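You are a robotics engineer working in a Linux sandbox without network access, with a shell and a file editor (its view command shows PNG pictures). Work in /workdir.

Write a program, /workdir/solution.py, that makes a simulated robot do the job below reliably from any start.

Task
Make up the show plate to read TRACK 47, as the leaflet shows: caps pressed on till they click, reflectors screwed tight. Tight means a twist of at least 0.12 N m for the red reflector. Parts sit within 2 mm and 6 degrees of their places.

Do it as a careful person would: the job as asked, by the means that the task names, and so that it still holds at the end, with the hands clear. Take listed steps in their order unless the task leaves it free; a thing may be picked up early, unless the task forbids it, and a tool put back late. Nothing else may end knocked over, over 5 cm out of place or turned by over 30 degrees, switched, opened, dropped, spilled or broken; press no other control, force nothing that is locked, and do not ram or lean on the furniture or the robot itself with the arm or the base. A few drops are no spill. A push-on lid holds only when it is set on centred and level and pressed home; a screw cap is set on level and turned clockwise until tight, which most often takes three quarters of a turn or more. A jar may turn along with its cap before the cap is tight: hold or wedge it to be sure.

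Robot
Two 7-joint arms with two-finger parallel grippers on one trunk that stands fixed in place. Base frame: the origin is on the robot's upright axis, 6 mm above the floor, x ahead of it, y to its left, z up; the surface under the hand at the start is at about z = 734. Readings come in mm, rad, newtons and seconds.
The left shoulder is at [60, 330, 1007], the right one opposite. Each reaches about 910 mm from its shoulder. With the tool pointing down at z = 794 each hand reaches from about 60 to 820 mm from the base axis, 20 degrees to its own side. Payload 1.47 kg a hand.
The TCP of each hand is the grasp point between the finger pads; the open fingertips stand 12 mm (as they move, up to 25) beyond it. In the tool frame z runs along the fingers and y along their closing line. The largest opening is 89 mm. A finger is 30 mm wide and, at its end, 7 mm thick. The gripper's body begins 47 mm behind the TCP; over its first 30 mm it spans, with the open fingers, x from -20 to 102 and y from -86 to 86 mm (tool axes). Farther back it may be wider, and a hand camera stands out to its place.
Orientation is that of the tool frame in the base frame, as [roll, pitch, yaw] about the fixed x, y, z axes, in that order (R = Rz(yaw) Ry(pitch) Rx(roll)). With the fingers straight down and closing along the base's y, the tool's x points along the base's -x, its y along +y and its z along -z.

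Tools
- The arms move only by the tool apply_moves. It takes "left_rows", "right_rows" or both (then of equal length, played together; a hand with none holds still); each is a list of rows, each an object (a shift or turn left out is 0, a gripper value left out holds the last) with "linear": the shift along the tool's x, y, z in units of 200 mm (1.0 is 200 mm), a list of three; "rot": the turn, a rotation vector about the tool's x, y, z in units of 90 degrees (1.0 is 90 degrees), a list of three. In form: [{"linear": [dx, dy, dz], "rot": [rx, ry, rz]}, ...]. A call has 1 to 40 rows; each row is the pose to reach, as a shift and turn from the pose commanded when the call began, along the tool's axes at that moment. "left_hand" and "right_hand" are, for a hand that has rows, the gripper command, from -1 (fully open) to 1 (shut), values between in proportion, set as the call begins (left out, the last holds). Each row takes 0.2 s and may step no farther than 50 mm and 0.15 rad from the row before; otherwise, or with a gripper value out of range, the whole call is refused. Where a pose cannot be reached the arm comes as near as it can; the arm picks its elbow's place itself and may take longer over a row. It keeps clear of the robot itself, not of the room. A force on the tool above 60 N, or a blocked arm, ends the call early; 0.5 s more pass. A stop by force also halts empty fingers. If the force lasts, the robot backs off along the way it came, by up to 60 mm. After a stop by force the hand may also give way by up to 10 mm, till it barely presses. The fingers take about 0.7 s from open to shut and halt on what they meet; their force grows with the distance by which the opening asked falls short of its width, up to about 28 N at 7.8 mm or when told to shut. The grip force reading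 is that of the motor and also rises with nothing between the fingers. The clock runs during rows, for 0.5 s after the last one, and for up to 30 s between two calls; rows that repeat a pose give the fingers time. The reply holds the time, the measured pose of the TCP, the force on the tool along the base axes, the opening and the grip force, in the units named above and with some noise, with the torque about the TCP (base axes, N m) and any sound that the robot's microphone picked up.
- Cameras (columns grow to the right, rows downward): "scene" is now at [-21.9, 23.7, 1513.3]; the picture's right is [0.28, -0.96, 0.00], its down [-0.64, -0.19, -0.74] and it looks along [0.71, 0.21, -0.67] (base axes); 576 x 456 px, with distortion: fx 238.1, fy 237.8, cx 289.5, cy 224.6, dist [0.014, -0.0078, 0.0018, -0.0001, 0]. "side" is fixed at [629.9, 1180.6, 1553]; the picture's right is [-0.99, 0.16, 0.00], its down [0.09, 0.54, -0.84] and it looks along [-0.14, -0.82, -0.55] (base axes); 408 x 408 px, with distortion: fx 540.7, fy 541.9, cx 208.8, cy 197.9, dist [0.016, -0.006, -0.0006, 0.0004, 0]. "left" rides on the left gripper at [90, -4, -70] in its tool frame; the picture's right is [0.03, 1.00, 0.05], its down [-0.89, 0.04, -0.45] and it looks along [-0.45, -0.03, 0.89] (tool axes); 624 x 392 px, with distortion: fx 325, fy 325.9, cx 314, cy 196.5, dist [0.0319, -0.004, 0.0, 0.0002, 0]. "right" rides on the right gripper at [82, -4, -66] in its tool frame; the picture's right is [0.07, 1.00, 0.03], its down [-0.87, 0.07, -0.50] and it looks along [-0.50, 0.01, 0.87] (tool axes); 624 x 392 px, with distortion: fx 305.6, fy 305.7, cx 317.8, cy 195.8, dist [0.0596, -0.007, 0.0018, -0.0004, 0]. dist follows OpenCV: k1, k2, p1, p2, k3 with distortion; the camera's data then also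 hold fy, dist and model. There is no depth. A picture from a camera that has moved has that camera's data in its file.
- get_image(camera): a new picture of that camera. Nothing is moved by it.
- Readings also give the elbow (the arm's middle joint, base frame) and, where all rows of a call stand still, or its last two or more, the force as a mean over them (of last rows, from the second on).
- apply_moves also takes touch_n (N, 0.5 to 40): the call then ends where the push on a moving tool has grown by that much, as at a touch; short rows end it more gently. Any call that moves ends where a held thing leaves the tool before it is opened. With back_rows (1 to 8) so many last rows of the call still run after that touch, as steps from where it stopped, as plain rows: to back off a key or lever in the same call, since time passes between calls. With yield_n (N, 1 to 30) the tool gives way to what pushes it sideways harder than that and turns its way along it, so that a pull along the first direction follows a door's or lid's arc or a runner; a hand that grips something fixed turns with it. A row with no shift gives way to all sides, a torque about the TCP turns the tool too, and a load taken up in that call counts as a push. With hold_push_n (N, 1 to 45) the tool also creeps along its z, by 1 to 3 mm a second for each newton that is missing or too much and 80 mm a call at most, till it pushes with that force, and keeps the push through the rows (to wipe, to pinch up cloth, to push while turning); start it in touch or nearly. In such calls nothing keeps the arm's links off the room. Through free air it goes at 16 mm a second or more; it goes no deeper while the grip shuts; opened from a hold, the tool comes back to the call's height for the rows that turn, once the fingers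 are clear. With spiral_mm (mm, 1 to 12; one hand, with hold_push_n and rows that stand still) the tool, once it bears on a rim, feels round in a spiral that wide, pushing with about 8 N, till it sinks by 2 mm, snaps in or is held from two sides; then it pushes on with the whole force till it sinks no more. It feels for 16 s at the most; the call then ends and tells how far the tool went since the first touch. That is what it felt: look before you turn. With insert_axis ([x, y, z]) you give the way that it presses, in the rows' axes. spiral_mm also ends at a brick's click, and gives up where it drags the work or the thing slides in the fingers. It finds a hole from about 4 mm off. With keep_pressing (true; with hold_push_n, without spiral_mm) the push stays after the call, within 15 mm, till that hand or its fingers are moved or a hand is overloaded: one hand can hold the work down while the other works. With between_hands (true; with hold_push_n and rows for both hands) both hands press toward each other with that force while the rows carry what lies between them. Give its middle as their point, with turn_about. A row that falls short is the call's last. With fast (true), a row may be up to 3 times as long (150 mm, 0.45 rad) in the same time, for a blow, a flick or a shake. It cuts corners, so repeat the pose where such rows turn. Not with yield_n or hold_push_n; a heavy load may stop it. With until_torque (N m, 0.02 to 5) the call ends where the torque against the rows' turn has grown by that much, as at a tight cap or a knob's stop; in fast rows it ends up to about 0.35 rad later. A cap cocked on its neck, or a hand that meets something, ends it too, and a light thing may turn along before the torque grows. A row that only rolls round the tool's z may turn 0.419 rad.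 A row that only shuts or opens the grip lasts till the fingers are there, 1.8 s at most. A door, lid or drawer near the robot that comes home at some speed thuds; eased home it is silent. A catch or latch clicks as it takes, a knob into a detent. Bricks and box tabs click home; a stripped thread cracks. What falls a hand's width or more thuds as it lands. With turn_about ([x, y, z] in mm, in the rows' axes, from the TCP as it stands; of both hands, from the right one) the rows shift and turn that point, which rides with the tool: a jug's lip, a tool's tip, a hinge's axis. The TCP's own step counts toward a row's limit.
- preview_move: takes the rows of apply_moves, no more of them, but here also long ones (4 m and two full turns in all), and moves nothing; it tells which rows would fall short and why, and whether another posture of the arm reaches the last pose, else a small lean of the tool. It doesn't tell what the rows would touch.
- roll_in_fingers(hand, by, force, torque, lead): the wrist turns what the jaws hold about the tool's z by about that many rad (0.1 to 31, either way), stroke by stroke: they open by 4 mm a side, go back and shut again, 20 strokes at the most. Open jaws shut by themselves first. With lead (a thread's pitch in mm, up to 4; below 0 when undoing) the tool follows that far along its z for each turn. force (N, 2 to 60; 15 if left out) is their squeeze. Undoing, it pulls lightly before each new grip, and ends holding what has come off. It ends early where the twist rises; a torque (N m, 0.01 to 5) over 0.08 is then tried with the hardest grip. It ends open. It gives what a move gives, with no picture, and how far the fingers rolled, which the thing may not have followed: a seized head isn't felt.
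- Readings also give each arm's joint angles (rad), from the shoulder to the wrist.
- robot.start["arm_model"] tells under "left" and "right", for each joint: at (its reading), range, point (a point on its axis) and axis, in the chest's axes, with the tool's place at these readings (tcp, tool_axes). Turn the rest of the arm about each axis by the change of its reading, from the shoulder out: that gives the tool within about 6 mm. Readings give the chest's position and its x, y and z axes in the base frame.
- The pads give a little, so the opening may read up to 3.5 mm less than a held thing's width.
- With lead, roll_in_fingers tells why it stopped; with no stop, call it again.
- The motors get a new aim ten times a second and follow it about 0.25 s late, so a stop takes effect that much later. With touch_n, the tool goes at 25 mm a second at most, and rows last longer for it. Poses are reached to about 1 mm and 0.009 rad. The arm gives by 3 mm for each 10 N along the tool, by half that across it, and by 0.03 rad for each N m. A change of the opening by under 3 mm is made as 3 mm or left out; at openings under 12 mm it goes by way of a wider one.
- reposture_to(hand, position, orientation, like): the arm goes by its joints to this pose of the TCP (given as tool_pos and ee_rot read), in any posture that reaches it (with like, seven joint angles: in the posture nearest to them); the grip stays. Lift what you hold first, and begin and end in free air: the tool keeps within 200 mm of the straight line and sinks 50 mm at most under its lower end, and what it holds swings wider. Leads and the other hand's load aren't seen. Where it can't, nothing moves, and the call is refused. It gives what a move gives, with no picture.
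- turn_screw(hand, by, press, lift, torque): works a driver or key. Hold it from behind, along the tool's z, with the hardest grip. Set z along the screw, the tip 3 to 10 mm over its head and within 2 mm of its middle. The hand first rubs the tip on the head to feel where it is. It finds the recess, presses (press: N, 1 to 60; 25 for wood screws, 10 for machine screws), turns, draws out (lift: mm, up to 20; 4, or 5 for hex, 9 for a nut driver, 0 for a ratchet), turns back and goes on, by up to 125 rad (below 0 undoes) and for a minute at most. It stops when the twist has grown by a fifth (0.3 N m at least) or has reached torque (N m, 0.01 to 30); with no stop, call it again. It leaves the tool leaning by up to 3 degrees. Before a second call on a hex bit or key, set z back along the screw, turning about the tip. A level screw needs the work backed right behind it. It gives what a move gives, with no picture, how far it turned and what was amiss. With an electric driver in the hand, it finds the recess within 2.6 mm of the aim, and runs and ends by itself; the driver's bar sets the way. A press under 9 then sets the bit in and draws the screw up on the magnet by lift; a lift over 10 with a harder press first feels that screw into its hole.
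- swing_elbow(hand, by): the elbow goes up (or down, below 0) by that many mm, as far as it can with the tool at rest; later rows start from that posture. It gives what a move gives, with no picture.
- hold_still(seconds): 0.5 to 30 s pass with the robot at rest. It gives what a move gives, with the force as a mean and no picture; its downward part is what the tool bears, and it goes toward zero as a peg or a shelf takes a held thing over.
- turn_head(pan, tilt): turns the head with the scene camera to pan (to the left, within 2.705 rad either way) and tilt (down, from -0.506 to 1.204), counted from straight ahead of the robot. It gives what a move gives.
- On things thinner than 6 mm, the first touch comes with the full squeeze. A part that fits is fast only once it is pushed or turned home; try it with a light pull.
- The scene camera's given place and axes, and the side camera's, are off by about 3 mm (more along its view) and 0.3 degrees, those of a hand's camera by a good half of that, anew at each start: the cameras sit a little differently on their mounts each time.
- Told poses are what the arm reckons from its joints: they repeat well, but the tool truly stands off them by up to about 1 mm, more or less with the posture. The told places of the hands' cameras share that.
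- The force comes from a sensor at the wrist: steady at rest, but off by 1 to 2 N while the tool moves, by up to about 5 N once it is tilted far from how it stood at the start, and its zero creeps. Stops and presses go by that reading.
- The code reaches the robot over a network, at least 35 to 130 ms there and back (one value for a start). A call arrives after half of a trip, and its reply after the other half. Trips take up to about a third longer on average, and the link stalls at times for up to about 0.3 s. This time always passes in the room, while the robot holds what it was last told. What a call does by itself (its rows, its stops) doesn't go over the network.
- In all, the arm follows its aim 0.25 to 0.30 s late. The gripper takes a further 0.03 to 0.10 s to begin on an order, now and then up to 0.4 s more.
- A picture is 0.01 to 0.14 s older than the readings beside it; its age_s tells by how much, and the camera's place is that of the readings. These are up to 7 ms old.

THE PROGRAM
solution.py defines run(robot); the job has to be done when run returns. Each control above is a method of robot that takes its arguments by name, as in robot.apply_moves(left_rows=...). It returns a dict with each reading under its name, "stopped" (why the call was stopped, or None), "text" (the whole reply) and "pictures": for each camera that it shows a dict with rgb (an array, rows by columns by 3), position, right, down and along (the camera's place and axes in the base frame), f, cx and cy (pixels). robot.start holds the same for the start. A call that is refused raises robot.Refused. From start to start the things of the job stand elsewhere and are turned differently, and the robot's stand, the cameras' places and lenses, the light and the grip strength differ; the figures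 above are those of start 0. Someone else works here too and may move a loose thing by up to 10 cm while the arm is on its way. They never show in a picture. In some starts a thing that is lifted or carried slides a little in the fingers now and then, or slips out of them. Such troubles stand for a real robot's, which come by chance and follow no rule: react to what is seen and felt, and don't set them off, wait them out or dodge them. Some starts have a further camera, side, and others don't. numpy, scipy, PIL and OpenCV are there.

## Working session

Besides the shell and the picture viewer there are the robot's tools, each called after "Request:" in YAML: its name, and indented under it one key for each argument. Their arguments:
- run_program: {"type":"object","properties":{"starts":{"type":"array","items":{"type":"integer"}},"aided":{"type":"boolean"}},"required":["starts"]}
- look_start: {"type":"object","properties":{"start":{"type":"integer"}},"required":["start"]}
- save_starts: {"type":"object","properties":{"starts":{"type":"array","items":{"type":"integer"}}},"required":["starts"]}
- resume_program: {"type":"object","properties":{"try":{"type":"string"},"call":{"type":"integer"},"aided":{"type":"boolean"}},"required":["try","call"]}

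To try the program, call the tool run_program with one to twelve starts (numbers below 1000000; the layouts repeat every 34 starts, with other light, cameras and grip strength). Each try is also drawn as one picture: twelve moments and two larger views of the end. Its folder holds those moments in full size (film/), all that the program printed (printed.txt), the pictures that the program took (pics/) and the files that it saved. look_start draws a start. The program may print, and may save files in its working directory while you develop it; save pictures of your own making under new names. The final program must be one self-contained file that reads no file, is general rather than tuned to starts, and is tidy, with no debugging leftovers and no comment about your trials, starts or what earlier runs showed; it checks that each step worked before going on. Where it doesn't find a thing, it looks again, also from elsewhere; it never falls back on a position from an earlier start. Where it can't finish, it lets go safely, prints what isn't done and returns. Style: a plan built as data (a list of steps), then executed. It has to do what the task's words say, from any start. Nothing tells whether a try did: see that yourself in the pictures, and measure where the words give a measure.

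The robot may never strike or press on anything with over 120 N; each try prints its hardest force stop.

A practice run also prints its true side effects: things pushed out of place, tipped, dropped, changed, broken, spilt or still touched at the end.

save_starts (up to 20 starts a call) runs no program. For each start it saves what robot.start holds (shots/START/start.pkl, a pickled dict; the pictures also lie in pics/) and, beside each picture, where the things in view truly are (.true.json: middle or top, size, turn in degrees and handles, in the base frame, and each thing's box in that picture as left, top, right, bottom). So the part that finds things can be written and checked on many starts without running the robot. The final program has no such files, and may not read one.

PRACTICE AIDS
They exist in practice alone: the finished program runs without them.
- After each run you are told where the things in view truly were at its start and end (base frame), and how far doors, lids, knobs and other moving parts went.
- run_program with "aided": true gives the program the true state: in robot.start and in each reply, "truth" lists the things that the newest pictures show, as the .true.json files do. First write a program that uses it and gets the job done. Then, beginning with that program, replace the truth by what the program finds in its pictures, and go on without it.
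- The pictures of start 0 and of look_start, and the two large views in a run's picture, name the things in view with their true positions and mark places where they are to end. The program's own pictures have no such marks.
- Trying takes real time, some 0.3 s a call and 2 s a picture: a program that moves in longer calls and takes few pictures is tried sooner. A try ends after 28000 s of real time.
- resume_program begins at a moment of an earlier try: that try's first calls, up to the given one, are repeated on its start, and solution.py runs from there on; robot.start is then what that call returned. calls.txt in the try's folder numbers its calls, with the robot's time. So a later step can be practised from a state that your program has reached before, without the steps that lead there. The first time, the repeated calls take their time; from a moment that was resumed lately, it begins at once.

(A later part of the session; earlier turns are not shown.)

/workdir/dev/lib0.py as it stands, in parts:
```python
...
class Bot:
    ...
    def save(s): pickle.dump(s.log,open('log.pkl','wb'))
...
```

View /workdir/dev/ends.png

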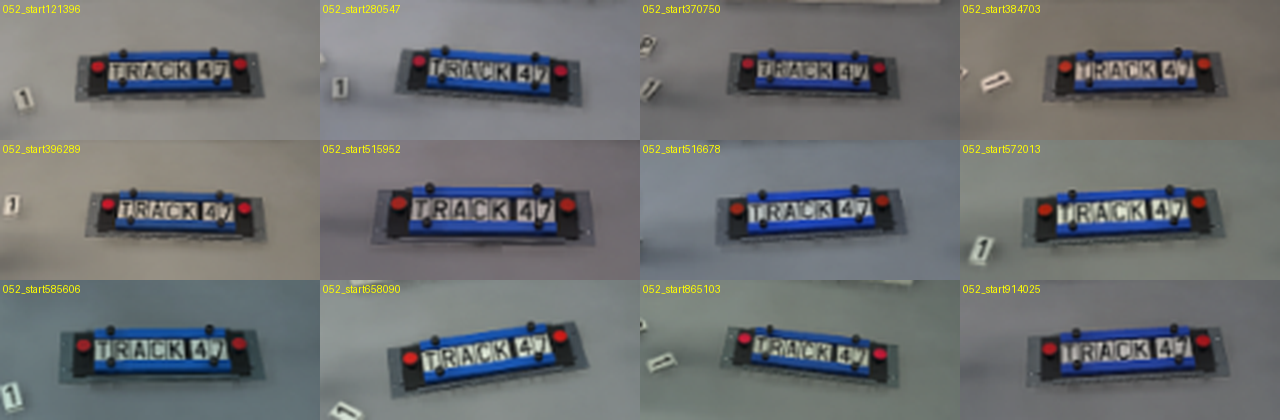

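```bash
cd /workdir && grep -n "fit\[" runs/052_start370750/log.txt | head -30; tail -5 runs/052_start370750/log.txt; cat dev/ends.py
```

```text
59:  fit[<genexpr>] plate share 0.60/3077 d [0.14 0.89 0.  ] [-0.1 -0.   0.2] at [612.1  -7.2 743.4] s0.9593 [ 0.3 -0.1  2.6 -6.8  1.7  2.2]
60:  fit[<genexpr>] plate share 0.52/3086 d [-0.21 -0.89  0.  ] [0.1 0.  0.2] at [612.1  -7.3 743.4] s0.9598 [ 0.6 -0.6  2.4 -8.7  0.7  1.6]
81:  fit[<genexpr>] plate share 0.66/3436 d [0.07 1.17 0.  ] [-0.1  0.1  0.2] at [612.4  -7.1 743.1] s0.9606 [ 3.2  3.8 10.4 -0.2 -0.7 -2.6]
82:  fit[<genexpr>] plate share 0.46/3432 d [-0.13 -1.15  0.  ] [ 0.1 -0.1  0.2] at [612.4  -7.2 743.1] s0.9603 [ 2.6  3.3  9.6 -0.8  1.6 -3.9]
102:  fit[held_pose] tile T share 0.59/141 d [-0.16 -0.    0.11] [ 0.  0. -0.] at [609.3  78.1 785.1] s0.9599 
103:  fit[plate_in] plate share 0.60/156 d [ 0.45 -0.11  0.64] [-0.  0. -0.] at [612.3  -7.6 743.7] s0.9599 
106:  fit[held_pose] tile T share 0.75/141 d [-0.07  0.01 -0.07] [0. 0. 0.] at [609.4  78.6 766.7] s0.9599 
107:  fit[plate_in] plate share 0.64/165 d [ 0.34 -0.04  0.29] [0. 0. 0.] at [612.4  -7.5 743.4] s0.9599 
116:  fit[plate_in] plate share 0.69/200 d [0.18 0.24 0.25] [ 0.   0.  -0.1] at [612.6  -7.3 743.4] s0.9599 
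117:  fit[lies_right] tile T share 0.82/167 d [-0.52  0.5   0.03] [ 0.3 -0.5  0.1] at [610.   79.1 749.7] s0.9599 
137:  fit[held_pose] tile R share 0.54/207 d [-0.07  0.04  0.15] [0. 0. 0.] at [610.6  51.3 785.4] s0.9599 
138:  fit[plate_in] plate share 0.63/166 d [ 0.11 -0.09  0.09] [ 0.   0.  -0.1] at [612.3  -7.2 743.2] s0.9599 
141:  fit[held_pose] tile R share 0.51/207 d [ 0.41 -0.13  0.77] [ 0.  0. -0.] at [610.4  51.3 766.5] s0.9599 
142:  fit[plate_in] plate share 0.52/126 d [-0.05 -0.14  0.2 ] [ 0.  0. -0.] at [612.2  -7.1 743.3] s0.9599 
151:  fit[plate_in] plate share 0.65/187 d [-0.04  0.19 -0.12] [-0.  0. -0.] at [612.6  -7.1 743. ] s0.9599 
152:  fit[lies_right] tile R share 0.72/233 d [-0.21  0.37  0.18] [ 0.1 -0.4  0. ] at [610.7  52.2 749.3] s0.9599 
196:  fit[held_pose] tile A share 0.53/167 d [-0.31  0.   -0.13] [-0.   0.   0.1] at [611.7  25.5 784.7] s0.9599 
197:  fit[plate_in] plate share 0.52/160 d [-0.25  0.24  0.14] [0. 0. 0.] at [612.6  -6.9 743.2] s0.9599 
200:  fit[held_pose] tile A share 0.57/167 d [-0.07  0.02 -0.03] [-0.  0.  0.] at [611.6  25.3 765.7] s0.9599 
201:  fit[plate_in] plate share 0.50/124 d [-0.22  0.05  0.41] [0. 0. 0.] at [612.4  -6.9 743.5] s0.9599 
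210:  fit[plate_in] plate share 0.49/138 d [-0.02  0.02 -0.  ] [0.  0.  0.1] at [612.4  -7.1 743.1] s0.9599 
211:  fit[lies_right] tile A share 0.73/193 d [-0.08  0.45 -0.22] [-0.2 -0.3 -0.1] at [611.6  25.1 749.2] s0.9599 
231:  fit[held_pose] tile C share 0.36/184 d [-0.39  0.03  0.42] [-0.  0. -0.] at [612.9  -2.9 785.1] s0.9599 
232:  fit[plate_in] plate share 0.51/178 d [0.16 0.31 0.49] [0. 0. 0.] at [612.7  -7.3 743.6] s0.9599 
235:  fit[held_pose] tile C share 0.57/184 d [ 0.18 -0.03 -0.12] [-0.  0. -0.] at [612.8  -3.  765.5] s0.9599 
236:  fit[plate_in] plate share 0.43/155 d [0.12 0.14 0.19] [ 0.  0. -0.] at [612.5  -7.2 743.3] s0.9599 
245:  fit[plate_in] plate share 0.49/152 d [-0.07  0.19  0.08] [0.  0.  0.1] at [612.6  -7.  743.2] s0.9599 
246:  fit[lies_right] tile C share 0.74/210 d [ 0.19 -0.01 -0.04] [ 0.2 -0.6  0.1] at [612.5  -2.6 749.2] s0.9599 
290:  fit[held_pose] tile K share 0.43/185 d [-0.26 -0.16  0.41] [ 0.  0. -0.] at [613.  -29.4 785.3] s0.9599 
291:  fit[plate_in] plate share 0.46/164 d [ 0.01 -0.46  0.21] [ 0.   0.  -0.2] at [611.9  -7.1 743.3] s0.9599 
   #589 1052.1 apply r 2  [616.9, -122.1, 797.9] F[-0.8, -0.2, 2.5] Tz0.0 w0.0 q3=-263.1 
  gap[touch_top] reflector -0.52
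   #590 1053.5 apply r 4  [616.0, -122.3, 817.4] F[0.4, 0.5, -1.3] Tz-0.01 w0.0 q3=-265.0 
   #591 1054.6 repos r 0  [616.0, -122.3, 817.3] F[0.4, 0.5, -0.7] Tz-0.01 w0.0 q3=-245.1 
   #592 1058.0 apply r 14  [499.5, -300.0, 1009.7] F[0.5, 0.3, -1.0] Tz-0.01 w0.0 q3=-333.2 
import sys,glob
import numpy as np, cv2
from PIL import Image, ImageDraw
runs=sorted(glob.glob(f'/workdir/runs/{sys.argv[1]}_*'))
W,H=320,140
im=Image.new('RGB',(W*4,H*((len(runs)+3)//4)))
for i,r in enumerate(runs):
    f=Image.open(sorted(glob.glob(r+'/film/*.png'))[-1]).convert('RGB')
    x=np.float32(f); g=x.mean(2)
    blue=(x[...,2]>1.9*x[...,0]+10)
    green=(x[...,1]>1.3*x[...,0]+10)&(x[...,1]>1.2*x[...,2])
    s=cv2.blur(np.float32(blue),(61,25))*cv2.blur(np.float32(g<50),(101,35))*(cv2.blur(np.float32(green),(101,61))<0.002)*cv2.blur(np.abs(cv2.Sobel(g,5,1,0)),(61,9))**2
    s[:,:150]=0; s[:160]=0
    _,_,_,(cx,cy)=cv2.minMaxLoc(s)
    b=f.crop((cx-64,cy-28,cx+64,cy+28)).resize((W,H),Image.LANCZOS)
    X,Y=(i%4)*W,(i//4)*H
    im.paste(b,(X,Y)); ImageDraw.Draw(im).text((X+3,Y+3),r.split('/')[-1],fill='yellow')
im.save('/workdir/dev/ends.png')
```

```bash
cd /workdir; cat runs/052_start865103/printed.txt; W=170 dev/E 052_start865103 | head -120
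```

```text
Once more, since the part slipped from the left hand.
Once more, since the left fingers shut to 46 mm, not 43.
The tile R needs a closer look.
Once more, since the cap has moved.
Done: the plate reads TRACK 47.
 gap[touch_table] ? -0.66
 fit[<genexpr>] plate share 0.70/2821 d [-1.76 0.19 0.] [-0.1 -0.1 0.3] at [611. 63.4 739.1] s1.0111 [-0.3 0.1 -0.3 -2.6 0.7 2.9]
 fit[<genexpr>] plate share 0.61/2835 d [1.61 -0.21 0.] [0.1 0. 0.3] at [611. 63.3 739.1] s1.0109 [-0.1 0. -0.3 -2.8 -0.1 3.]
 gap[touch_table] ? -0.16
 fit[<genexpr>] plate share 0.77/4233 d [-2.2 0.63 0.] [-0.1 -0.1 0.4] at [611.3 63.9 739.6] s1.0101 [1.1 2.3 1.9 -4.2 -1.8 -2.2]
 fit[<genexpr>] plate share 0.66/4271 d [2.22 -0.62 0.] [0.1 0.1 0.4] at [611.3 63.9 739.6] s1.0101 [1.1 2.3 1.9 -4.3 -1.9 -2.4]
== tile T (-89.85, 0, 6.1) call 78
 = take tile T left final [741.29 378.9 739.6] [0. 0. -40.1] grip [180. -0. 0.] [-8. 0. 28.] -> [601.22 154.16 745.68] [-0.1 -0.1 -83.6]
 sight9 tile 0.81 [0.62 0.38 -0.05] [0. 0. 0.1] at [742. 378.8 739.6]
 gap[touch_table] tile 0.09
 sight1 tile 0.56 [0.11 0.35 -0.1] [0. 0. 0.] at [742.3 379. 739.6]
 gap[insert] tile 0.68
 fit[lies_right] tile T share 0.83/167 d [-0.56 -0.09 0.11] [0.2 -0.6 -0.2] at [601. 153.6 746.] s1.0106 
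== tile R (-61.55, 0, 6.1) call 101
 = take tile R left STAGE [613.94 471.96 739.6] [0. 0. -90.6] grip [180. 24. 0.] [8. 0. 32.] -> [515.92 53.21 739.72] [-0.1 0.1 6.4]
 sight9 tile 0.85 [1.32 0.66 0.03] [0. 0. -0.1] at [614.6 470.6 739.6]
 gap[touch_table] tile 0.07
 sight1 tile 0.52 [0.66 -0.11 -0.12] [0. 0. 0.6] at [614.5 470. 739.6]
 gap[set_down] tile 0.05
 = take tile R left final [515.92 53.21 739.72] [-0.1 0.1 6.4] grip [180. -0. 0.] [3. 0. 28.] -> [604.41 125.74 745.71] [-0.1 -0.1 -83.6]
 sight9 tile 0.83 [-1.98 -0.29 -0.03] [0. 0. -0.7] at [514. 52.7 739.6]
 gap[touch_table] tile 0.06
 sight1 tile 0.66 [0.51 -0.04 -0.09] [0. 0. -0.] at [514.5 52.7 739.6]
!! TROUBLE the part slipped from the left hand 
 >look_about [604. 126. 781.]
 settle tile R [607.35 125.75 746.93] [0. 0. -83.1] low 7.3 share 0.95/699
 = found [('tile R', '[607.36 125.75 746.93] [0. 0. -83.1]')] glimpses []
 = take tile R left STAGE [607.36 125.75 746.93] [0. 0. -83.1] grip [0. 24. 0.] [10. 0. 32.] -> [515.92 53.21 739.72] [-0.1 0.1 6.4]
 sight9 tile 0.61 [0.22 0.63 0.06] [0. 0. -4.] at [608. 125.6 747.]
 gap[take] tile -0.44
 sight1 tile 0.46 [-0.15 0.08 0.06] [0. 0. -2.] at [608.1 125.8 747.1]
!! TROUBLE the left fingers shut to 46 mm, not 43 
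 >look_about [608. 126. 747.]
 settle tile R [606.24 126.01 747.78] [0. 0. -83.7] low 8.2 share 0.95/699
 = found [('tile R', '[606.24 126.01 747.78] [0. 0. -83.7]')] glimpses []
 gap[mount] tile -0.31
 fit[lies_right] tile R share 0.71/233 d [-0.62 2.21 0.85] [1.6 -0.1 1.1] at [606.5 126.3 746.6] s1.0106 
== tile A (-33.25, 0, 6.1) call 167
 = take tile A left final [398.98 426.34 739.6] [0. 0. -177.2] grip [0. -0. 0.] [3. 0. 28.] -> [607.6 97.32 745.74] [-0.1 -0.1 -83.6]
 sight9 tile 0.85 [-0.91 -1.55 -0.04] [0. 0. -0.3] at [399.8 427.9 739.6]
 gap[touch_table] tile -0.04
 sight1 tile 0.64 [-0.21 0.16 -0.04] [0. 0. 0.1] at [400. 427.8 739.6]
 gap[insert] tile 3.28
 gap[insert] tile 0.28
 fit[lies_right] tile A share 0.81/193 d [0.35 -0.58 -0.19] [-0.2 0.3 -0.2] at [607.1 97.2 746.4] s1.0106 
== tile C (-4.95, 0, 6.1) call 194
 = take tile C left STAGE [689.47 444.01 739.6] [0. 0. -65.2] grip [180. 8. 0.] [12. -0. 30.] -> [515.92 53.21 739.72] [-0.1 0.1 6.4]
 sight9 tile 0.87 [1.04 0.59 -0.03] [0. 0. -0.2] at [690.4 443.3 739.6]
 gap[touch_table] tile -0.07
 sight1 tile 0.51 [0.53 -0.2 0.02] [0. 0. 0.1] at [690.5 442.7 739.7]
 gap[set_down] tile 0.08
 = take tile C left final [515.92 53.21 739.72] [-0.1 0.1 6.4] grip [180. -0. 0.] [3. 0. 28.] -> [610.79 68.89 745.76] [-0.1 -0.1 -83.6]
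 sight9 tile 0.92 [-1.5 0.07 -0.02] [0. 0. -0.5] at [514.4 53.1 739.6]
 gap[touch_table] tile -0.14
 sight1 tile 0.67 [0.66 -0.1 -0.08] [0. 0. -0.4] at [515.1 53.1 739.5]
 gap[insert] tile 0.79
 fit[lies_right] tile C share 0.72/210 d [-0.18 0.3 0.19] [0.2 -0.6 -0.] at [610.7 69.1 746.1] s1.0106 
== tile K (23.35, 0, 6.1) call 238
 = take tile K left STAGE [813.98 393.35 739.6] [0. 0. 15.1] grip [180. -16. 0.] [-9. -0. 31.] -> [515.92 53.21 739.72] [-0.1 0.1 6.4]
 sight9 tile 0.92 [0.64 -0. -0.01] [0. 0. 0.1] at [814.6 393.5 739.6]
 gap[touch_table] tile 0.21
 sight1 tile 0.61 [0.51 -0.07 -0.03] [0. 0. -0.1] at [815.1 393.6 739.8]
 gap[set_down] tile -0.52
 = take tile K left final [515.92 53.21 739.72] [-0.1 0.1 6.4] grip [180. -0. 0.] [3. 0. 28.] -> [613.97 40.47 745.79] [-0.1 -0.1 -83.6]
 sight9 tile 0.84 [0.25 -0.02 -0.02] [0. 0. 0.] at [516.2 53.2 739.6]
 gap[touch_table] tile -0.04
 sight1 tile 0.52 [0.62 0.16 -0.09] [0. 0. -0.4] at [516.8 53.4 739.5]
 gap[insert] tile 1.03
 fit[lies_right] tile K share 0.67/211 d [-0.22 0.42 -0.13] [0.2 -0.4 -0.3] at [614.3 40.8 745.7] s1.0106 
== tile 4 (61.55, 0, 6.1) call 282
 = take tile 4 left final [699.38 186.54 739.6] [0. 0. 35.3] grip [180. -0. 0.] [-3. 0. 28.] -> [618.28 2.11 745.83] [-0.1 -0.1 -83.6]
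 sight9 tile 0.77 [2.06 0.2 0.01] [0. 0. 0.1] at [700.9 187.9 739.6]
 gap[touch_table] tile 0.19
 sight1 tile 0.63 [0.24 -0.09 -0.03] [0. 0. 0.1] at [701.2 188. 739.8]
 gap[insert] tile 0.80
 fit[lies_right] tile 4 share 0.74/172 d [0.21 -0.44 -0.03] [0.2 -0.5 -0.1] at [617.7 2.2 746.3] s1.0106 
== tile 7 (89.85, 0, 6.1) call 307
 = take tile 7 left final [450.86 57.27 739.6] [0. 0. 179.5] grip [180. -0. 0.] [8. 0. 28.] -> [621.47 -26.32 745.85] [-0.1 -0.1 -83.6]
 sight9 tile 0.82 [1.13 -0.04 -0.02] [0. 0. 0.3] at [449.7 57.3 739.6]
 gap[take] tile -0.09
 sight1 tile 0.74 [0.3 -0.19 -0.03] [0. 0. 0.1] at [449.4 57.5 739.6]
 gap[insert] tile 0.53
 fit[lies_right] tile 7 share 0.83/170 d [-0.4 0.1 -0.44] [0.1 -0.6 -0.1] at [621.1 -26.2 745.9] s1.0106 
== inspect tile call 328
 fit[lies_right] tile 4 share 0.82/386 d [-0.52 -0.39 0.43] [-0.2 -0. 0.] at [617.9 3. 746.4] s1.0106 
 fit[lies_right] tile T share 0.95/275 d [-0.53 -0.07 0.29] [-0.4 -0.4 0.2] at [600.9 154.3 746.1] s1.0106 
 fit[lies_right] tile C share 0.93/630 d [-0.24 0.18 0.55] [-0.8 -0.2 -0.] at [610.6 69.3 746.3] s1.0106 
 fit[lies_right] tile A share 0.95/576 d [0.86 -0.43 -0.1] [-0.2 -0.4 0.] at [607.1 96.8 746.2] s1.0106 
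 fit[lies_right] tile K share 0.86/633 d [-0.24 0.24 0.44] [-0.6 0.2 -0.3] at [614. 40.9 746.3] s1.0106 
 fit[lies_right] tile 7 share 0.78/185 d [-0.97 0.31 0.22] [-0.2 0.6 -0.2] at [621.2 -25.4 746.3] s1.0106 
 fit[lies_right] tile R share 0.87/522 d [0.2 2.26 1.91] [2.2 -0.3 0.4] at [606.5 125.9 747.6] s1.0106 
== tile R (-61.55, 0, 6.1) call 337
 >look_about [604. 126. 746.]
 settle tile R [606.17 126.29 747.52] [0. 0. -83.7] low 7.9 share 0.96/699
 = found [('tile R', '[606.17 126.29 747.51] [0. 0. -83.6]')] glimpses []
 gap[mount] tile -0.01
 fit[lies_right] tile R share 0.69/233 d [-0.66 2. 0.97] [1.6 0. 1.2] at [606.2 126.6 746.7] s1.0106 
== rail (0, 31.6, 9.7) call 350
 = take rail left final [389.37 259.58 739.6] [0. 0. -80.1] grip [180. -0. 0.] [0. 0. 30.] -> [643.08 67.49 749.37] [-0.1 -0.1 -83.6]
 sight9 rail 0.92 [1.11 -0.42 -0.03] [0. 0. 0.] at [389.1 258.4 739.6]
 gap[touch_table] rail 0.16
 sight1 rail 0.87 [-1.02 0.17 -0.08] [0. 0. -0.] at [389.1 259.4 739.7]
 gap[insert] rail 8.34
 gap[insert] rail 8.54
 gap[insert] rail 8.74
 gap[insert] rail 8.54
 gap[insert] rail 8.64
 gap[insert] rail 8.24
 gap[insert] rail 1.24
 fit[lies_right] rail share 0.86/161 d [0.81 0.38 0.13] [-0.1 -0.3 0.1] at [643.2 67.6 749.5] s1.0106 
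== rail (0, -31.6, 9.7) call 402
 = take rail left STAGE [748.95 -33.83 739.57] [0. 0. -78.8] grip [0. 16. 0.] [-45. 0. 29.] -> [515.92 53.21 739.72] [-0.1 -0.1 -83.6]
 sight9 rail 1.00 [0.08 0.18 -0.05] [0. 0. -0.2] at [749.1 -33.9 739.6]
 gap[touch_table] rail 0.29
 sight1 rail 0.95 [-0.46 0.02 -0.16] [0. 0. 0.] at [749.1 -33.4 739.7]
 gap[set_down] rail -0.27
 = take rail left final [515.92 53.21 739.72] [-0.1 -0.1 -83.6] grip [180. -0. 0.] [0. 0. 30.] -> [579.61 60.37 749.45] [-0.1 -0.1 -83.6]
 sight9 rail 0.94 [2.43 -0.27 -0.01] [0. 0. 0.2] at [515.9 50.8 739.7]
 gap[touch_table] rail 0.08
 sight1 rail 0.89 [-1.38 0.27 -0.07] [0. 0. 0.] at [516. 52.2 739.8]
```

```bash
cd /workdir && python3 dev/ends.py 050 && cp dev/ends.png dev/ends50.png && python3 dev/ends.py 051 && python3 -c "
from PIL import Image
a=Image.open('dev/ends50.png');b=Image.open('dev/ends.png')
im=Image.new('RGB',(a.width,a.height+b.height));im.paste(a,(0,0));im.paste(b,(0,a.height));im.save('dev/ends5051.png')"
```

```text
(no output)
```

View /workdir/dev/ends5051.png

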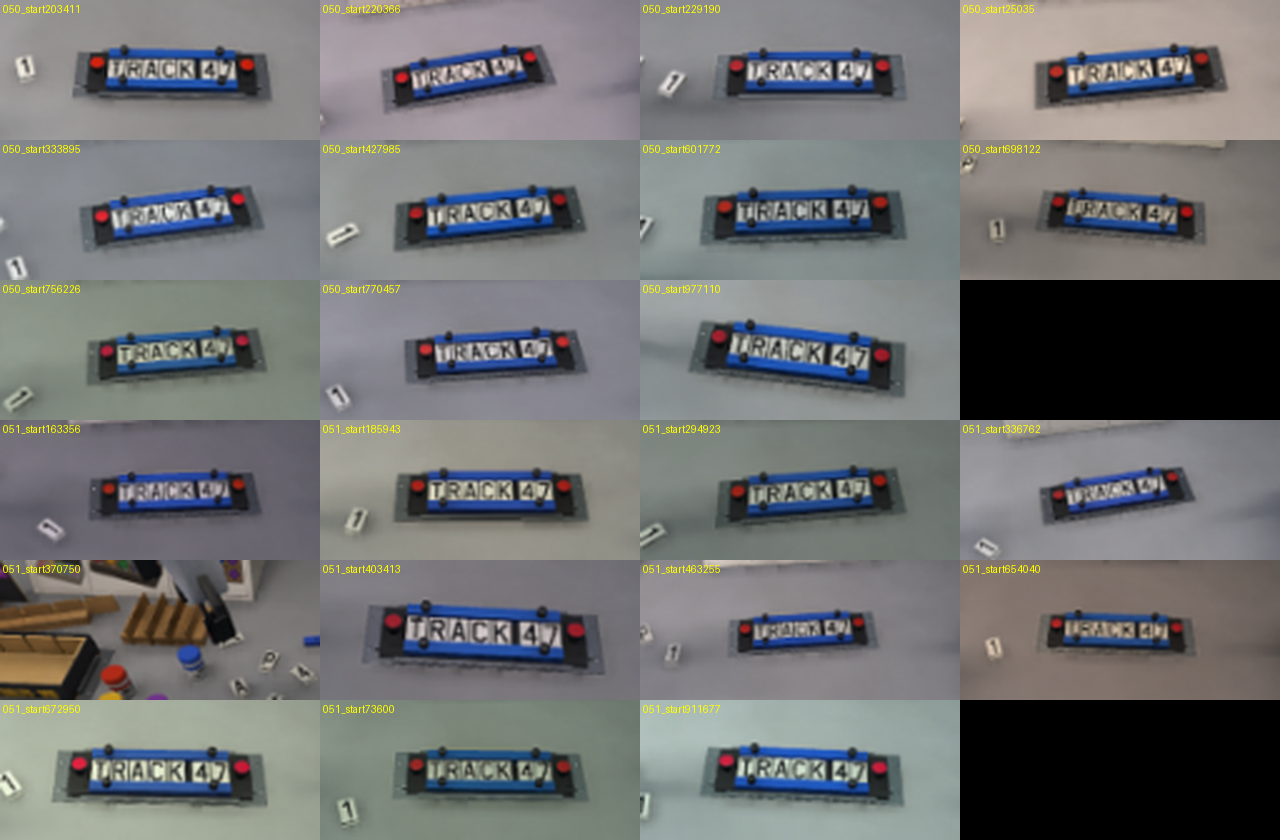

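```bash
cd /workdir; ls runs/052_start865103 runs/052_start865103/film; ls runs/052_start865103/pics | tail -8; W=170 dev/E 052_start865103 | sed -n 120,175p
```

```text
runs/052_start865103:
calls.pkl
calls.txt
film
film.png
log.txt
pics
printed.txt
solution.py
state101.pkl
state135.pkl
state154.pkl
state167.pkl
state194.pkl
state238.pkl
state282.pkl
state307.pkl
state328.pkl
state337.pkl
state350.pkl
state402.pkl
state444.pkl
state452.pkl
state457.pkl
state495.pkl
state552.pkl
state587.pkl
state631.pkl
state688.pkl
state78.pkl

runs/052_start865103/film:
00_0s.png
01_42s.png
02_83s.png
03_128s.png
04_203s.png
05_288s.png
06_449s.png
07_618s.png
08_811s.png
09_953s.png
10_1148s.png
11_1367s.png
746_left.json
746_left.png
751_left.json
751_left.png
757_left.json
757_left.png
759_left.json
759_left.png
 sight1 rail 0.89 [-1.38 0.27 -0.07] [0. 0. 0.] at [516. 52.2 739.8]
 gap[insert] rail 0.73
 fit[lies_right] rail share 0.79/166 d [-0.38 0.58 0.27] [-0.3 -0.6 0.1] at [579.7 61. 749.6] s1.0106 
== inspect rail call 444
 fit[lies_right] rail share 0.84/397 d [0.24 0.74 0.04] [0.3 -0.2 0.] at [580.3 60.2 749.4] s1.0106 
 fit[lies_right] rail share 0.86/351 d [0.95 0.34 -0.25] [0.4 0.2 0.1] at [643.3 67.4 749.1] s1.0106 
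== cap (-78.15, 31.6, 20.3) call 452
 = take cap left final [694.24 61.48 739.6] [0. 0. 0.] grip [180. -0. 0.] [0. 0. 29.] -> [634.29 145.99 760.01] [-0.1 0.1 6.4]
 sight9 cap 0.00 [0. 0. 0.] [0. 0. 0.] at [694.2 61.5 739.6]
!! TROUBLE the cap has moved 
 >look_about [694. 61. 740.]
 settle cap [614.5 15.73 753.18] [100.4 0. -167.3] low 4.8 share 0.58/151
 = found [('cap', '[727.91 127.46 739.81] [0. 0. 180.]')] glimpses []
 = SLOW choose 18.7
 = take cap left final [727.91 127.46 739.81] [0. 0. 180.] grip [-30. -0. 0.] [0. 0. 29.] -> [634.29 145.99 760.01] [0.1 -0.1 -173.6]
 sight9 cap 0.97 [-0.53 -0.2 0.02] [0. 0. 0.] at [728.4 127.7 739.6]
 gap[touch_table] cap 0.21
 sight1 cap 0.92 [-0.41 0.21 0.01] [0. 0. 0.] at [728.8 127.5 739.8]
 gap[insert] cap 2.13
 gap[touch_top] cap 1.58
== cap (-78.15, -31.6, 20.3) call 495
 = take cap right STAGE [683.61 -178.51 739.6] [0. 0. 0.] grip [90. -0. 0.] [0. 0. 26.] -> [515.53 52.84 739.26] [-0.1 -0.1 -83.7]
 sight9 cap 0.99 [0.48 -0.11 0.02] [0. 0. 0.] at [684.1 -178.6 739.1]
 gap[touch_table] cap -0.69
 sight1 cap 0.67 [-0.01 -0.19 -0.01] [0. 0. 0.] at [684.1 -178.8 738.9]
 gap[set_down] cap -0.48
 = take cap left final [515.53 52.84 739.26] [-0.1 -0.1 -83.7] grip [-105. -0. 0.] [0. 0. 29.] -> [570.82 138.86 760.08] [-0.1 -0.1 -83.6]
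 sight9 cap 0.97 [-0.33 1.29 0.02] [0. 0. 0.] at [516.8 53.3 739.6]
 gap[touch_table] cap 0.03
 sight1 cap 0.83 [0.16 0.1 0.02] [0. 0. 0.] at [516.9 53.2 739.7]
 gap[insert] cap 1.82
 gap[touch_top] cap 1.84
== cap (78.15, 31.6, 20.3) call 552
 = take cap right final [584.59 -216.96 739.6] [0. 0. 0.] grip [165. -0. 0.] [0. 0. 29.] -> [651.43 -11.52 759.65] [0. 0.1 51.3]
 sight9 cap 0.99 [0.5 -0.38 0.] [0. 0. 0.] at [585.1 -217.3 739.1]
 gap[touch_table] cap -0.51
 sight1 cap 0.78 [0.24 0.18 0.01] [0. 0. 0.] at [585.3 -217.2 739.1]
 gap[insert] cap 1.54
 gap[touch_top] cap 1.17
== cap (78.15, -31.6, 20.3) call 587
 = take cap right final [553.13 -207.39 739.6] [0. 0. 0.] grip [-150. -0. 0.] [0. 0. 29.] -> [587.95 -18.56 759.77] [-0.1 0.1 6.3]
 sight9 cap 0.93 [0.52 0.21 0.] [0. 0. 0.] at [553.6 -207.2 739.1]
 gap[touch_table] cap -0.71
 sight1 cap 0.83 [0.06 -0.31 0.03] [0. 0. 0.] at [553.7 -207.5 738.9]
 gap[insert] cap 7.39
 gap[insert] cap 5.89
 gap[insert] cap 1.19
 gap[touch_top] cap 1.24
== reflector (-120.1, 0, 14.8) call 631
 = take reflector left final [409.1 -83.56 739.6] [0. 0. 0.] grip [120. -0. 0.] [0. 0. 33.] -> [597.82 184.55 754.45] [0. 0.1 51.4]
 sight9 reflector 0.90 [0.14 0.41 -0.02] [0. 0. 0.] at [409.2 -83.2 739.6]
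 gap[touch_table] reflector 0.01
 sight1 reflector 0.93 [0.21 -0.02 -0.01] [0. 0. 0.] at [409.5 -83.2 739.6]
 gap[insert] reflector 4.37
 REFL twist 0.3
 gap[touch_top] reflector -0.24
```

```bash
cd /workdir && cat src/75_job.py
```

```text
# ---------------------------------------------------------------- handling the parts

# seat: the part's place in the plate's frame; target: where it is to go now; final: whether that
# is its seat or only a handier place.
Errand = namedtuple("Errand", "thing arm grip target seat final")

# entry: the height over the table at which a part meets the plate; proud: how far above its seat
# it may come to rest before it is fastened; slide: how far it may shift in the fingers.
Seating = namedtuple("Seating", "entry proud slide")
SEATING = {"tile": Seating(FLOOR + 10.2, 3, 1.25), "rail": Seating(PIN_TOP, 3, 2.0),
           "cap": Seating(PIN_TOP, 5, 1.8), "reflector": Seating(STUD_TOP, 6, 1.6)}


class Job(Bench):
    """Fetches the parts and puts them on the plate."""

    def __init__(self, robot):
        super().__init__(robot)
        self.botched, self.retries = [], 0

    def seat_pose(self, arm, seat):
        return self.plates[arm] @ pose(np.multiply(seat, self.scale))

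    def hover(self, frame, grip):
        """The tool pose from which a part at the frame is approached, and at which it is carried."""
        tool = frame @ grip.hold
        return backed(tool, max(15, self.terrain.table + CARRY_HEIGHT - frame[2, 3]) / -tool[2, 2])

    def room_for(self, arm, frame, grip):
        """The hand's clearance with a part at the frame; minus infinity if the arm can't get there."""
        tools = [frame @ grip.hold, self.hover(frame, grip)]
        if (tools[0][2, 2] > -0.3 or any(arm.joints_for(tool) is None for tool in tools)
                or any(apart(tools[0], other.home) < 220 for other in self.arms if other is not arm)):
            return -math.inf
        return min(self.terrain.clearance(tools, hand_outline(opening)) for opening in (grip.width, grip.gap))

    def botches(self, tool):
        """How often a grasp from about this tool pose has failed."""
        return sum(apart(tool, other) < 6 and norm((tool - other)[:3, :3]) < 0.4 for other in self.botched)

    def direct_errands(self, thing, frame, seat, least_room=2):
        """The ways, each with its merit, to take a thing from the frame straight to the seat."""
        for arm, grip in itertools.product(self.arms, seating_grips(thing.shape, self.scale)):
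            room = self.room_for(arm, frame, grip)
            if room > least_room and self.botches(frame @ grip.hold) < 2:
                first = arm.joints_for(frame @ grip.hold)
                for turn in np.arange(0, 6.2, thing.shape.period or 45 * DEG):
                    target = self.seat_pose(arm, seat) @ flat((0, 0, 0), turn)
                    if self.room_for(arm, target, grip) > -math.inf:
                        last = arm.joints_for(target @ grip.hold)
                        yield (min(room, 15) - abs(last[6] - first[6]) - abs(last[6]) + 3 * min(last[3], 1.4)
                               + 2 * (not arm.parked)), Errand(thing, arm, grip, target, seat, True)

    def staging_errand(self, thing, arm, grip, seat):
        """The way to move a thing with this grip to where it can be taken to the seat; else None."""
        outline, margin = outline_of(thing.shape, self.scale), 22 + 15 * min(1, tilt_of(grip.lie))
        places = sorted(itertools.product(range(-240, 241, 30), range(-95, -280, -30)), key=norm)
        for place, turn in itertools.product(places, (0, 2, 1, 3)):
            frame = self.seat_pose(arm, (*place, 0)) @ flat((0, 0, 0), turn * 90 * DEG)
            if (self.terrain.well_inside(carry(frame, outline[:, :3]))
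                    and self.terrain.clearance([frame], outline) > margin
                    and self.room_for(arm, frame @ grip.lie, grip) > 10
                    and all(any(self.direct_errands(thing, shifted(frame, (x, 0, 0)), seat)) for x in (0, 15))):
                return Errand(thing, arm, grip, frame @ grip.lie, seat, False)
        return None

    def fetching_errand(self, thing, seat, least_room):
        """The best way to move a thing to a handier place, or to set it upright; else None."""
        self.furnish(thing)
        shape, upright, options = thing.shape, tilt_of(thing.pose) < TIPPED, []
        grips = fetching_grips(shape, self.scale) if upright else righting_grips(shape, self.scale, thing.pose)
        for arm, grip in itertools.product(self.arms, grips):
            room = self.room_for(arm, thing.pose, grip) - least_room
            if room > 0:
                options.append((40 / (room + 2) + grip.cost + 5 * self.botches(thing.pose @ grip.hold), arm, grip))
        errands = (self.staging_errand(thing, arm, grip, seat)
                   for _, arm, grip in sorted(options, key=lambda option: option[0]))
        return next(filter(None, errands), None)

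    def on_seat(self, thing, seat):
        """Whether a loose part already lies where it is to be fastened."""
        place = self.seat_pose(self.arms[0], seat)
        if thing.shape.period:
            return sits_at(thing.shape, thing.pose, place, 2.6)
        off = inverse(place) @ thing.pose
        return norm(off[:2, 3]) < 3 and off[2, 3] < SEATING[thing.shape.kind].proud and tilt_of(off) < 15 * DEG

    def best_errand(self, things, seat):
        """The best next errand towards one of the things on the seat; else None."""
        options = []
        for thing in things:
            self.furnish(thing)
            if self.on_seat(thing, seat):
                options += self.direct_errands(thing, thing.pose, seat, -50)
            elif tilt_of(thing.pose) < DEG:
                options += self.direct_errands(thing, thing.pose, seat)
        if options:
            return max(options, key=lambda option: option[0])[1]
        things = sorted(things, key=lambda thing: apart(thing.pose, self.plate))
        errands = (self.fetching_errand(thing, seat, least_room) for least_room in (0, -5, -15) for thing in things)
        return next(filter(None, errands), None)

    def choose(self, shape, seat):
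        """The next errand towards a part of the shape on the seat; parts on the plate come first."""
        for _ in range(3):
            things = self.seek(shape)
            things = [thing for thing in things if covers_middle(PLATE, self.plate, thing.pose)] or things
            errand = self.best_errand(things, seat)
            if errand:
                return errand
            for thing in things:
                self.forget(thing)
        raise Trouble(f"neither hand can get at the {shape.name}")

    def sight(self, arm, thing, strays):
        """Looks at a thing from close by, and notes exactly where it lies, if enough of it is in the picture."""
        view = arm.look()
        found = max((fit_level([view], thing.shape, shifted(thing.pose, (x, y, 0)), self.scale, 2, 0.15, 0.05,
                               (7, 5, 3, 2, 1.5), self.covers()) for x in strays for y in strays),
                    key=lambda result: result.share)
        if found.count > 20:
            if found.share < 0.3:
                raise Trouble(f"the {thing.shape.name} has moved")
            thing.pose = found.pose
        return view

    def approach(self, errand, frame):
        self.give_way_to(errand.arm)
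        self.furnish(errand.thing)
        self.travel(errand.arm, self.hover(frame, errand.grip), errand.grip.gap)

    def take(self, errand):
        """Picks the part up; tells the tool's pose in its frame."""
        def rest_at(height):
            thing.pose = shifted(thing.pose, UP * (height - lowest_of(thing.shape, thing.pose, self.scale)))

        thing, arm, grip = errand[:3]
        table = self.plates[arm][2, 3]
        on_table = abs(lowest_of(thing.shape, thing.pose, self.scale) - table) < 2.5
        if on_table:
            rest_at(table)
        self.botched.append(thing.pose @ grip.hold)
        self.approach(errand, thing.pose)
        view = self.sight(arm, thing, (0, -6, 6))
        if not marks_agree(view, thing.shape, thing.pose, self.scale):
            raise Trouble(f"the {thing.shape.name} isn't where it was thought to be")
        arm.move(self.hover(thing.pose, grip))
        goal = thing.pose @ grip.hold
        if on_table and self.terrain.clearance([self.grounded(goal, grip.gap)], hand_outline(grip.gap)) > 2:
            above = self.touch_table(arm, goal) - table
            rest_at(table + above)
        else:
            above = arm.feel(goal, 8, 0)
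        if above > 3:
            raise Trouble("something is in the fingers' way")
        self.sight(arm, thing, (0,))
        arm.move(thing.pose @ grip.hold)
        arm.grasp(grip.width)
        self.botched.pop()
        miss = (inverse(arm.aim) @ arm.tool)[:3, 3]
        arm.move(self.hover(thing.pose, grip), 10)
        return grip.hold @ pose(miss * (1, 0, 1))

    def held_pose(self, view, shape, hold):
        """The tool's pose in the frame of the part that it holds, as the view shows it."""
        guess = view.tool @ inverse(hold)
        found = fit_level([view], shape, guess, self.scale, 1.5, 0.5, 0.005, (7, 5, 3, 2, 1.5))
        if found.share < 0.22 or norm((found.pose - guess)[:3, 3]) > SEATING[shape.kind].slide + 0.25 * self.retries:
            raise Trouble(f"the {shape.name} has slid in the fingers")
        return inverse(found.pose) @ view.tool

    def carry_to(self, errand):
        thing, arm, grip, target = errand[:4]
        self.furnish(thing)
        self.travel(arm, self.hover(target, grip), load=outline_of(thing.shape, self.scale, inverse(grip.hold)))

    def withdraw(self, errand):
        errand.arm.move(self.hover(errand.target, errand.grip), 10)

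    def let_go(self, errand, opening):
        errand.arm.ease()
        errand.arm.set_fingers(opening)
        self.withdraw(errand)
        errand.thing.pose = errand.target

    def set_down(self, errand):
        thing, arm, grip, target = errand[:4]
        self.carry_to(errand)
        above = arm.feel(target @ grip.hold, 6, 4)
        if above > 6.5:
            self.terrain.level(box_of(thing.shape, target, self.scale), above)
            raise Trouble(f"something lies under the {thing.shape.name}")
        self.let_go(errand, grip.gap)

    def fetch(self, errand):
        """Moves a part to a handier place; one that has to fall into its lie is then looked for anew."""
        self.take(errand)
        self.set_down(errand)
        if tilt_of(errand.grip.lie) > DEG or errand.grip.lie[2, 3] > 1:
            self.forget(errand.thing)

    def insert(self, arm, shape, target, hold):
        """Lowers a held part onto its seat, feeling about if it catches."""
        goal, nudge = target @ hold, np.zeros(3)
        for attempt in range(8):
            if arm.feel(shifted(goal, nudge), 30, 3) < SEATING[shape.kind].proud:
                return
            miss = (arm.tool - goal)[:3, 3] * (1, 1, 0)
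            nudge = spin(UP * 2.4 * attempt) @ (0.6 * math.sqrt(attempt), 0, 0) - 0.5 * (miss - nudge)
            arm.move(shifted(arm.aim, UP * 4))
            self.held_pose(arm.look(), shape, hold)
            arm.move(shifted(goal, nudge + UP * (arm.aim - goal)[2, 3]), rest=0)
        raise Trouble(f"the {shape.name} doesn't go into its seat")

    def put(self, errand, hold):
        """Brings the held part over its seat by sight and lowers it by feel."""
        thing, arm, grip, target = errand[:4]
        on_plate = inverse(self.plates[arm]) @ target
        entry = SEATING[thing.shape.kind].entry * self.scale - on_plate[2, 3]
        self.carry_to(errand)
        for rise in (7, 1.5):
            view = arm.look()
            hold = self.held_pose(view, thing.shape, hold)
            load = box_of(thing.shape, view.tool @ inverse(hold), self.scale, 1)
            target = self.plate_in([view], arm, [load]) @ on_plate
            arm.move(shifted(target @ hold, UP * (entry + rise)), 5, touch_n=3)
        self.insert(arm, thing.shape, target, hold)
        return errand._replace(target=target, grip=grip._replace(hold=hold))

    def touch_top(self, errand):
        """Sets the shut fingers on the part; tells how far that stands above its seat."""
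        thing, arm, _, target = errand[:4]
        arm.set_fingers(0)
        top = target[:3, 3] + UP * (thing.shape.height * self.scale + fingertip(0))
        goal = pose(top, tool_axes(angles_of(arm.aim)[0]))
        arm.move(shifted(goal, UP * 12), 10)
        return arm.feel(goal, 7, 3)

    def lies_right(self, views, arm, thing, slack):
        """Whether the views show a part where it was put."""
        place = self.plate_in(views, arm) @ inverse(self.plates[arm]) @ thing.pose
        found = fit(views, thing.shape, place, self.scale, 1, 0.03, (5, 3, 2, 1.5), self.covers(thing))
        return found.share > 0.25 and sits_at(thing.shape, found.pose, place, slack)

    def lay(self, errand):
        self.let_go(errand, errand.grip.width + 5)
        if not self.lies_right([errand.arm.look()], errand.arm, errand.thing, 4):
            raise Trouble(f"the {errand.thing.shape.name} doesn't lie in its place")

    def press_on(self, errand):
        self.let_go(errand, errand.grip.gap)
        clicked = abs(self.touch_top(errand)) < 4 and errand.arm.press_till_click(48)
        self.withdraw(errand)
        if not clicked:
            raise Trouble("the cap didn't click")

    def screw_on(self, errand):
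        arm, grip, twist = errand.arm, errand.grip, 0.0
        for _ in range(6):
            if arm.screw(1.6, 1.5 * TIGHT, THREAD_PITCH, (errand.target @ grip.hold)[2, 3], grip.gap):
                arm.set_fingers(0)
                twist = arm.twist(2.5 * TIGHT)
                if twist > 1.25 * TIGHT:
                    break
        arm.set_fingers(grip.gap)
        self.withdraw(errand)
        above = self.touch_top(errand)
        self.withdraw(errand)
        if twist < TIGHT or abs(above) > 2:
            raise Trouble("the reflector didn't screw down tight")

    def lift_clear(self, arm, grip):
        arm.move(self.hover(arm.aim @ inverse(grip.hold), grip), 10)

    def recover(self, errand):
        """Empties the hand gently and lifts it clear; the part is then looked for anew."""
        thing, arm, grip = errand[:3]
        thing.seat = None
        for put_back in (False, False, True):
            with contextlib.suppress(Trouble):
                if arm.held:
                    self.lift_clear(arm, grip)
                    self.furnish(thing)
                    staging = None if put_back else self.staging_errand(thing, arm, grip, errand.seat)
                    self.set_down(staging or errand._replace(target=thing.pose))
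                    return self.forget(thing)
        with contextlib.suppress(Trouble):
            if arm.held:
                self.touch_table(arm, arm.aim)
                arm.ease()
        arm.set_fingers(grip.gap)
        self.forget(thing, arm.aim @ inverse(grip.hold))
        self.lift_clear(arm, grip)

    def mount(self, shape, seat, fasten):
        """Puts a part of the shape on its seat and fastens it."""
        self.botched, self.retries = [], 0
        for arm in self.arms:
            arm.sounds = ""
        for _ in range(16):
            errand = self.choose(shape, seat)
            try:
                if not errand.final:
                    self.fetch(errand)
                    continue
                if self.on_seat(errand.thing, seat):
                    self.approach(errand, errand.target)
                    errand.arm.feel(errand.target @ errand.grip.hold, 15, 0)
                else:
                    errand = self.put(errand, self.take(errand))
                errand.thing.pose, errand.thing.seat = errand.target, seat
                return fasten(self, errand)
            except Exception as trouble:
                print(f"Once more, since {trouble}.")
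                self.retries += 1
                self.recover(errand)
        raise Trouble(f"the {shape.name} won't go on")

    def inspect(self, kind):
        """Looks at the laid parts of a kind from three sides, and lays anew any that is off."""
        arm, views = self.views_of(self.plate[:3, 3], 110)
        for thing in [thing for thing in self.things if thing.seat and thing.shape.kind == kind
                      and not self.lies_right(views, arm, thing, 2.6)]:
            print(f"The {thing.shape.name} needs a closer look.")
            self.forget(thing)
            self.mount(thing.shape, thing.seat, Job.lay)
```

```bash
cd /workdir && cat dev/st.py dev/plan.py dev/R dev/state.py; grep -n "def sits_at" -A14 src/*.py; ls runs/052_start865103/pics | grep png | tr '\n' ' '
```

```text
from held import *
def test(d,st,ns,sh,near=None,verbose=False):
    b=bench(d,st or last_state(d)); V=[view(b,n) for n in ns]; table=b.plates[V[0].arm][2,3]
    for v,n in zip(V,ns):
        for h in hints(v,table,b.scale):
            if h.shape is sh:
                t=time.time(); f=settle(V,h,table,b.scale,()); m=middle_of(sh,f.pose,b.scale)
                print('  ',n,sh.name,m.round(1),'tilt',round(tilt_of(f.pose)/DEG),'z',f.pose[:3,2].round(2),'low',round(lowest_of(sh,f.pose,b.scale)-table,1),round(f.share,2),f.count,round(time.time()-t,1))
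    return b,V
if __name__=='__main__':
    st='runs/027_start8/state76.pkl'
    test('runs/028_start8',st,(38,40,44),CAP); test('runs/028_start8',st,(88,90,92),REFLECTOR)
from zoom import *
class Fake:
    class Refused(Exception): pass
    def __init__(s,start): s.start=pickle.load(open(f'/workdir/shots/{start}/start.pkl','rb'))
def job(start,state):
    b=Job(Fake(start)); load_state(b,state)
    for a in b.arms: a.aim=a.home
    return b
def show(b,name='dev/m1.png',k=3,y=(-450,550),x=(300,1000)):
    h=b.terrain.heights.copy()
    for t in b.things:
        m,top=b.terrain.footprint(box_of(t.shape,t.pose,b.scale)); h[m]=top+60
    m,_=b.terrain.footprint(box_of(PLATE,b.plate,b.scale)); h[m&(h==0)]=5
    im=np.ascontiguousarray(hmap(h)); g=np.rot90(b.terrain.grid)
    r=(g[:,0,0]>x[0])&(g[:,0,0]<x[1]); c=(g[0,:,1]>y[0])&(g[0,:,1]<y[1])
    im=cv2.resize(im[r][:,c],None,fx=k,fy=k,interpolation=cv2.INTER_NEAREST)
    if name: cv2.imwrite(name,im)
    return im
#!/bin/bash
# R run state_call first_step [n_steps] [python]: build a resume program; prints the try's own call number
cat > /workdir/dev/main_x.py <<P
def _resume(job):
    load_state(job, '/workdir/runs/$1/state$2.pkl')
    $5
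PLAN[:] = [Step('resume', _resume, ())] + PLAN[$3:$3 + ${4:-99}]
P
cd /workdir; dev/build.sh dev/state.py dev/dbg.py dev/main_x.py
import pickle
SH={s.name:s for s in [*TILES.values(),RAIL,CAP,REFLECTOR]}
def save_state(b,name='state.pkl'):
    pickle.dump(dict(plates=[b.plates[a] for a in b.arms],off=[a.camera_offset for a in b.arms],homes=[a.home for a in b.arms],scale=b.scale,hunches=b.hunches,things=[(t.shape.name,t.pose,t.seat) for t in b.things],h=b.terrain.heights.astype(np.float16),inland=np.uint8(b.terrain.inland.clip(0,255))),open(name,'wb'))
def load_state(b,name):
    d=pickle.load(open(name,'rb')); b.scale=d['scale']; b.hunches=d.get('hunches',[])
    for a,p,o,h in zip(b.arms,d['plates'],d['off'],d['homes']): b.plates[a]=p; a.camera_offset=o; a.home=h
    for n,p,*r in d['things']:
        b.things.append(Thing(SH[n],p)); b.things[-1].seat=(tuple((inverse(b.plate)@p)[:3,3]/b.scale) if r[0] is True else r[0] or None) if r else None
    t=b.terrain=Terrain.__new__(Terrain); t.table=b.plate[2,3]; t.grid=level_grid(flat((560,0,t.table)),(540,810),CELL); t.heights=np.float32(d['h']); t.inland=d.get('inland',t.heights*0+999); b.furnish()
src/30_kit.py:170:def sits_at(shape, frame, place, slack):
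src/30_kit.py-171-    """Whether a tile or rail at the frame is down in its place, with no corner up on anything."""
src/30_kit.py-172-    off = inverse(place) @ frame
src/30_kit.py-173-    return (max(norm(off[:2, 3]), off[2, 3] + np.abs(off[2, :2]) @ shape.half) < slack
src/30_kit.py-174-            and abs(wrap(yaw_of(off), shape.period)) < 5 * DEG)
src/30_kit.py-175-
src/30_kit.py-176-
src/30_kit.py-177-def tipped(shape, scale, tilt):
src/30_kit.py-178-    """The pose of a part that is tipped about its length and bears on the x-y plane around the origin."""
src/30_kit.py-179-    frame = pose(axes=spin(tilt * np.eye(3)[np.argmax(shape.half)])) @ pose(-UP * shape.height * scale / 2)
src/30_kit.py-180-    return shifted(frame, -UP * lowest_of(shape, frame, scale))
000_left.png 000_right.png 000_scene.png 000_side.png 005_left.png 007_left.png 009_left.png 012_left.png 015_left.png 018_left.png 023_left.png 025_left.png 028_right.png 030_right.png 032_right.png 035_right.png 038_right.png 041_right.png 046_right.png 049_right.png 053_right.png 056_right.png 058_right.png 061_right.png 063_right.png 066_right.png 078_left.png 081_left.png 083_left.png 086_left.png 088_left.png 090_left.png 100_left.png 106_left.png 113_left.png 115_left.png 123_left.png 126_left.png 132_left.png 148_left.png 153_left.png 165_left.png 167_left.png 171_left.png 174_left.png 178_left.png 185_left.png 187_left.png 189_left.png 197_left.png 199_left.png 205_left.png 211_left.png 213_left.png 219_left.png 226_left.png 230_left.png 235_left.png 250_left.png 255_left.png 262_left.png 264_left.png 274_left.png 277_left.png 282_left.png 297_left.png 302_left.png 309_left.png 311_left.png 320_left.png 324_left.png 329_left.png 335_left.png 337_left.png 347_left.png 350_left.png 354_left.png 359_left.png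 362_left.png 369_left.png 372_left.png 374_left.png 378_left.png 381_left.png 383_left.png 385_left.png 392_left.png 395_left.png 400_left.png 406_left.png 408_left.png 413_left.png 418_left.png 424_left.png 429_left.png 434_left.png 439_left.png 446_left.png 450_left.png 455_left.png 469_left.png 475_left.png 481_left.png 483_left.png 490_left.png 493_left.png 495_left.png 499_left.png 502_left.png 506_left.png 508_left.png 510_left.png 513_left.png 518_left.png 524_left.png 526_left.png 548_right.png 553_right.png 570_left.png 575_left.png 581_left.png 583_left.png 607_right.png 612_right.png 618_right.png 620_right.png 642_right.png 647_right.png 653_right.png 655_right.png 660_right.png 665_right.png 689_left.png 694_left.png 700_left.png 702_left.png 746_left.png 751_left.png 757_left.png 759_left.png 
```

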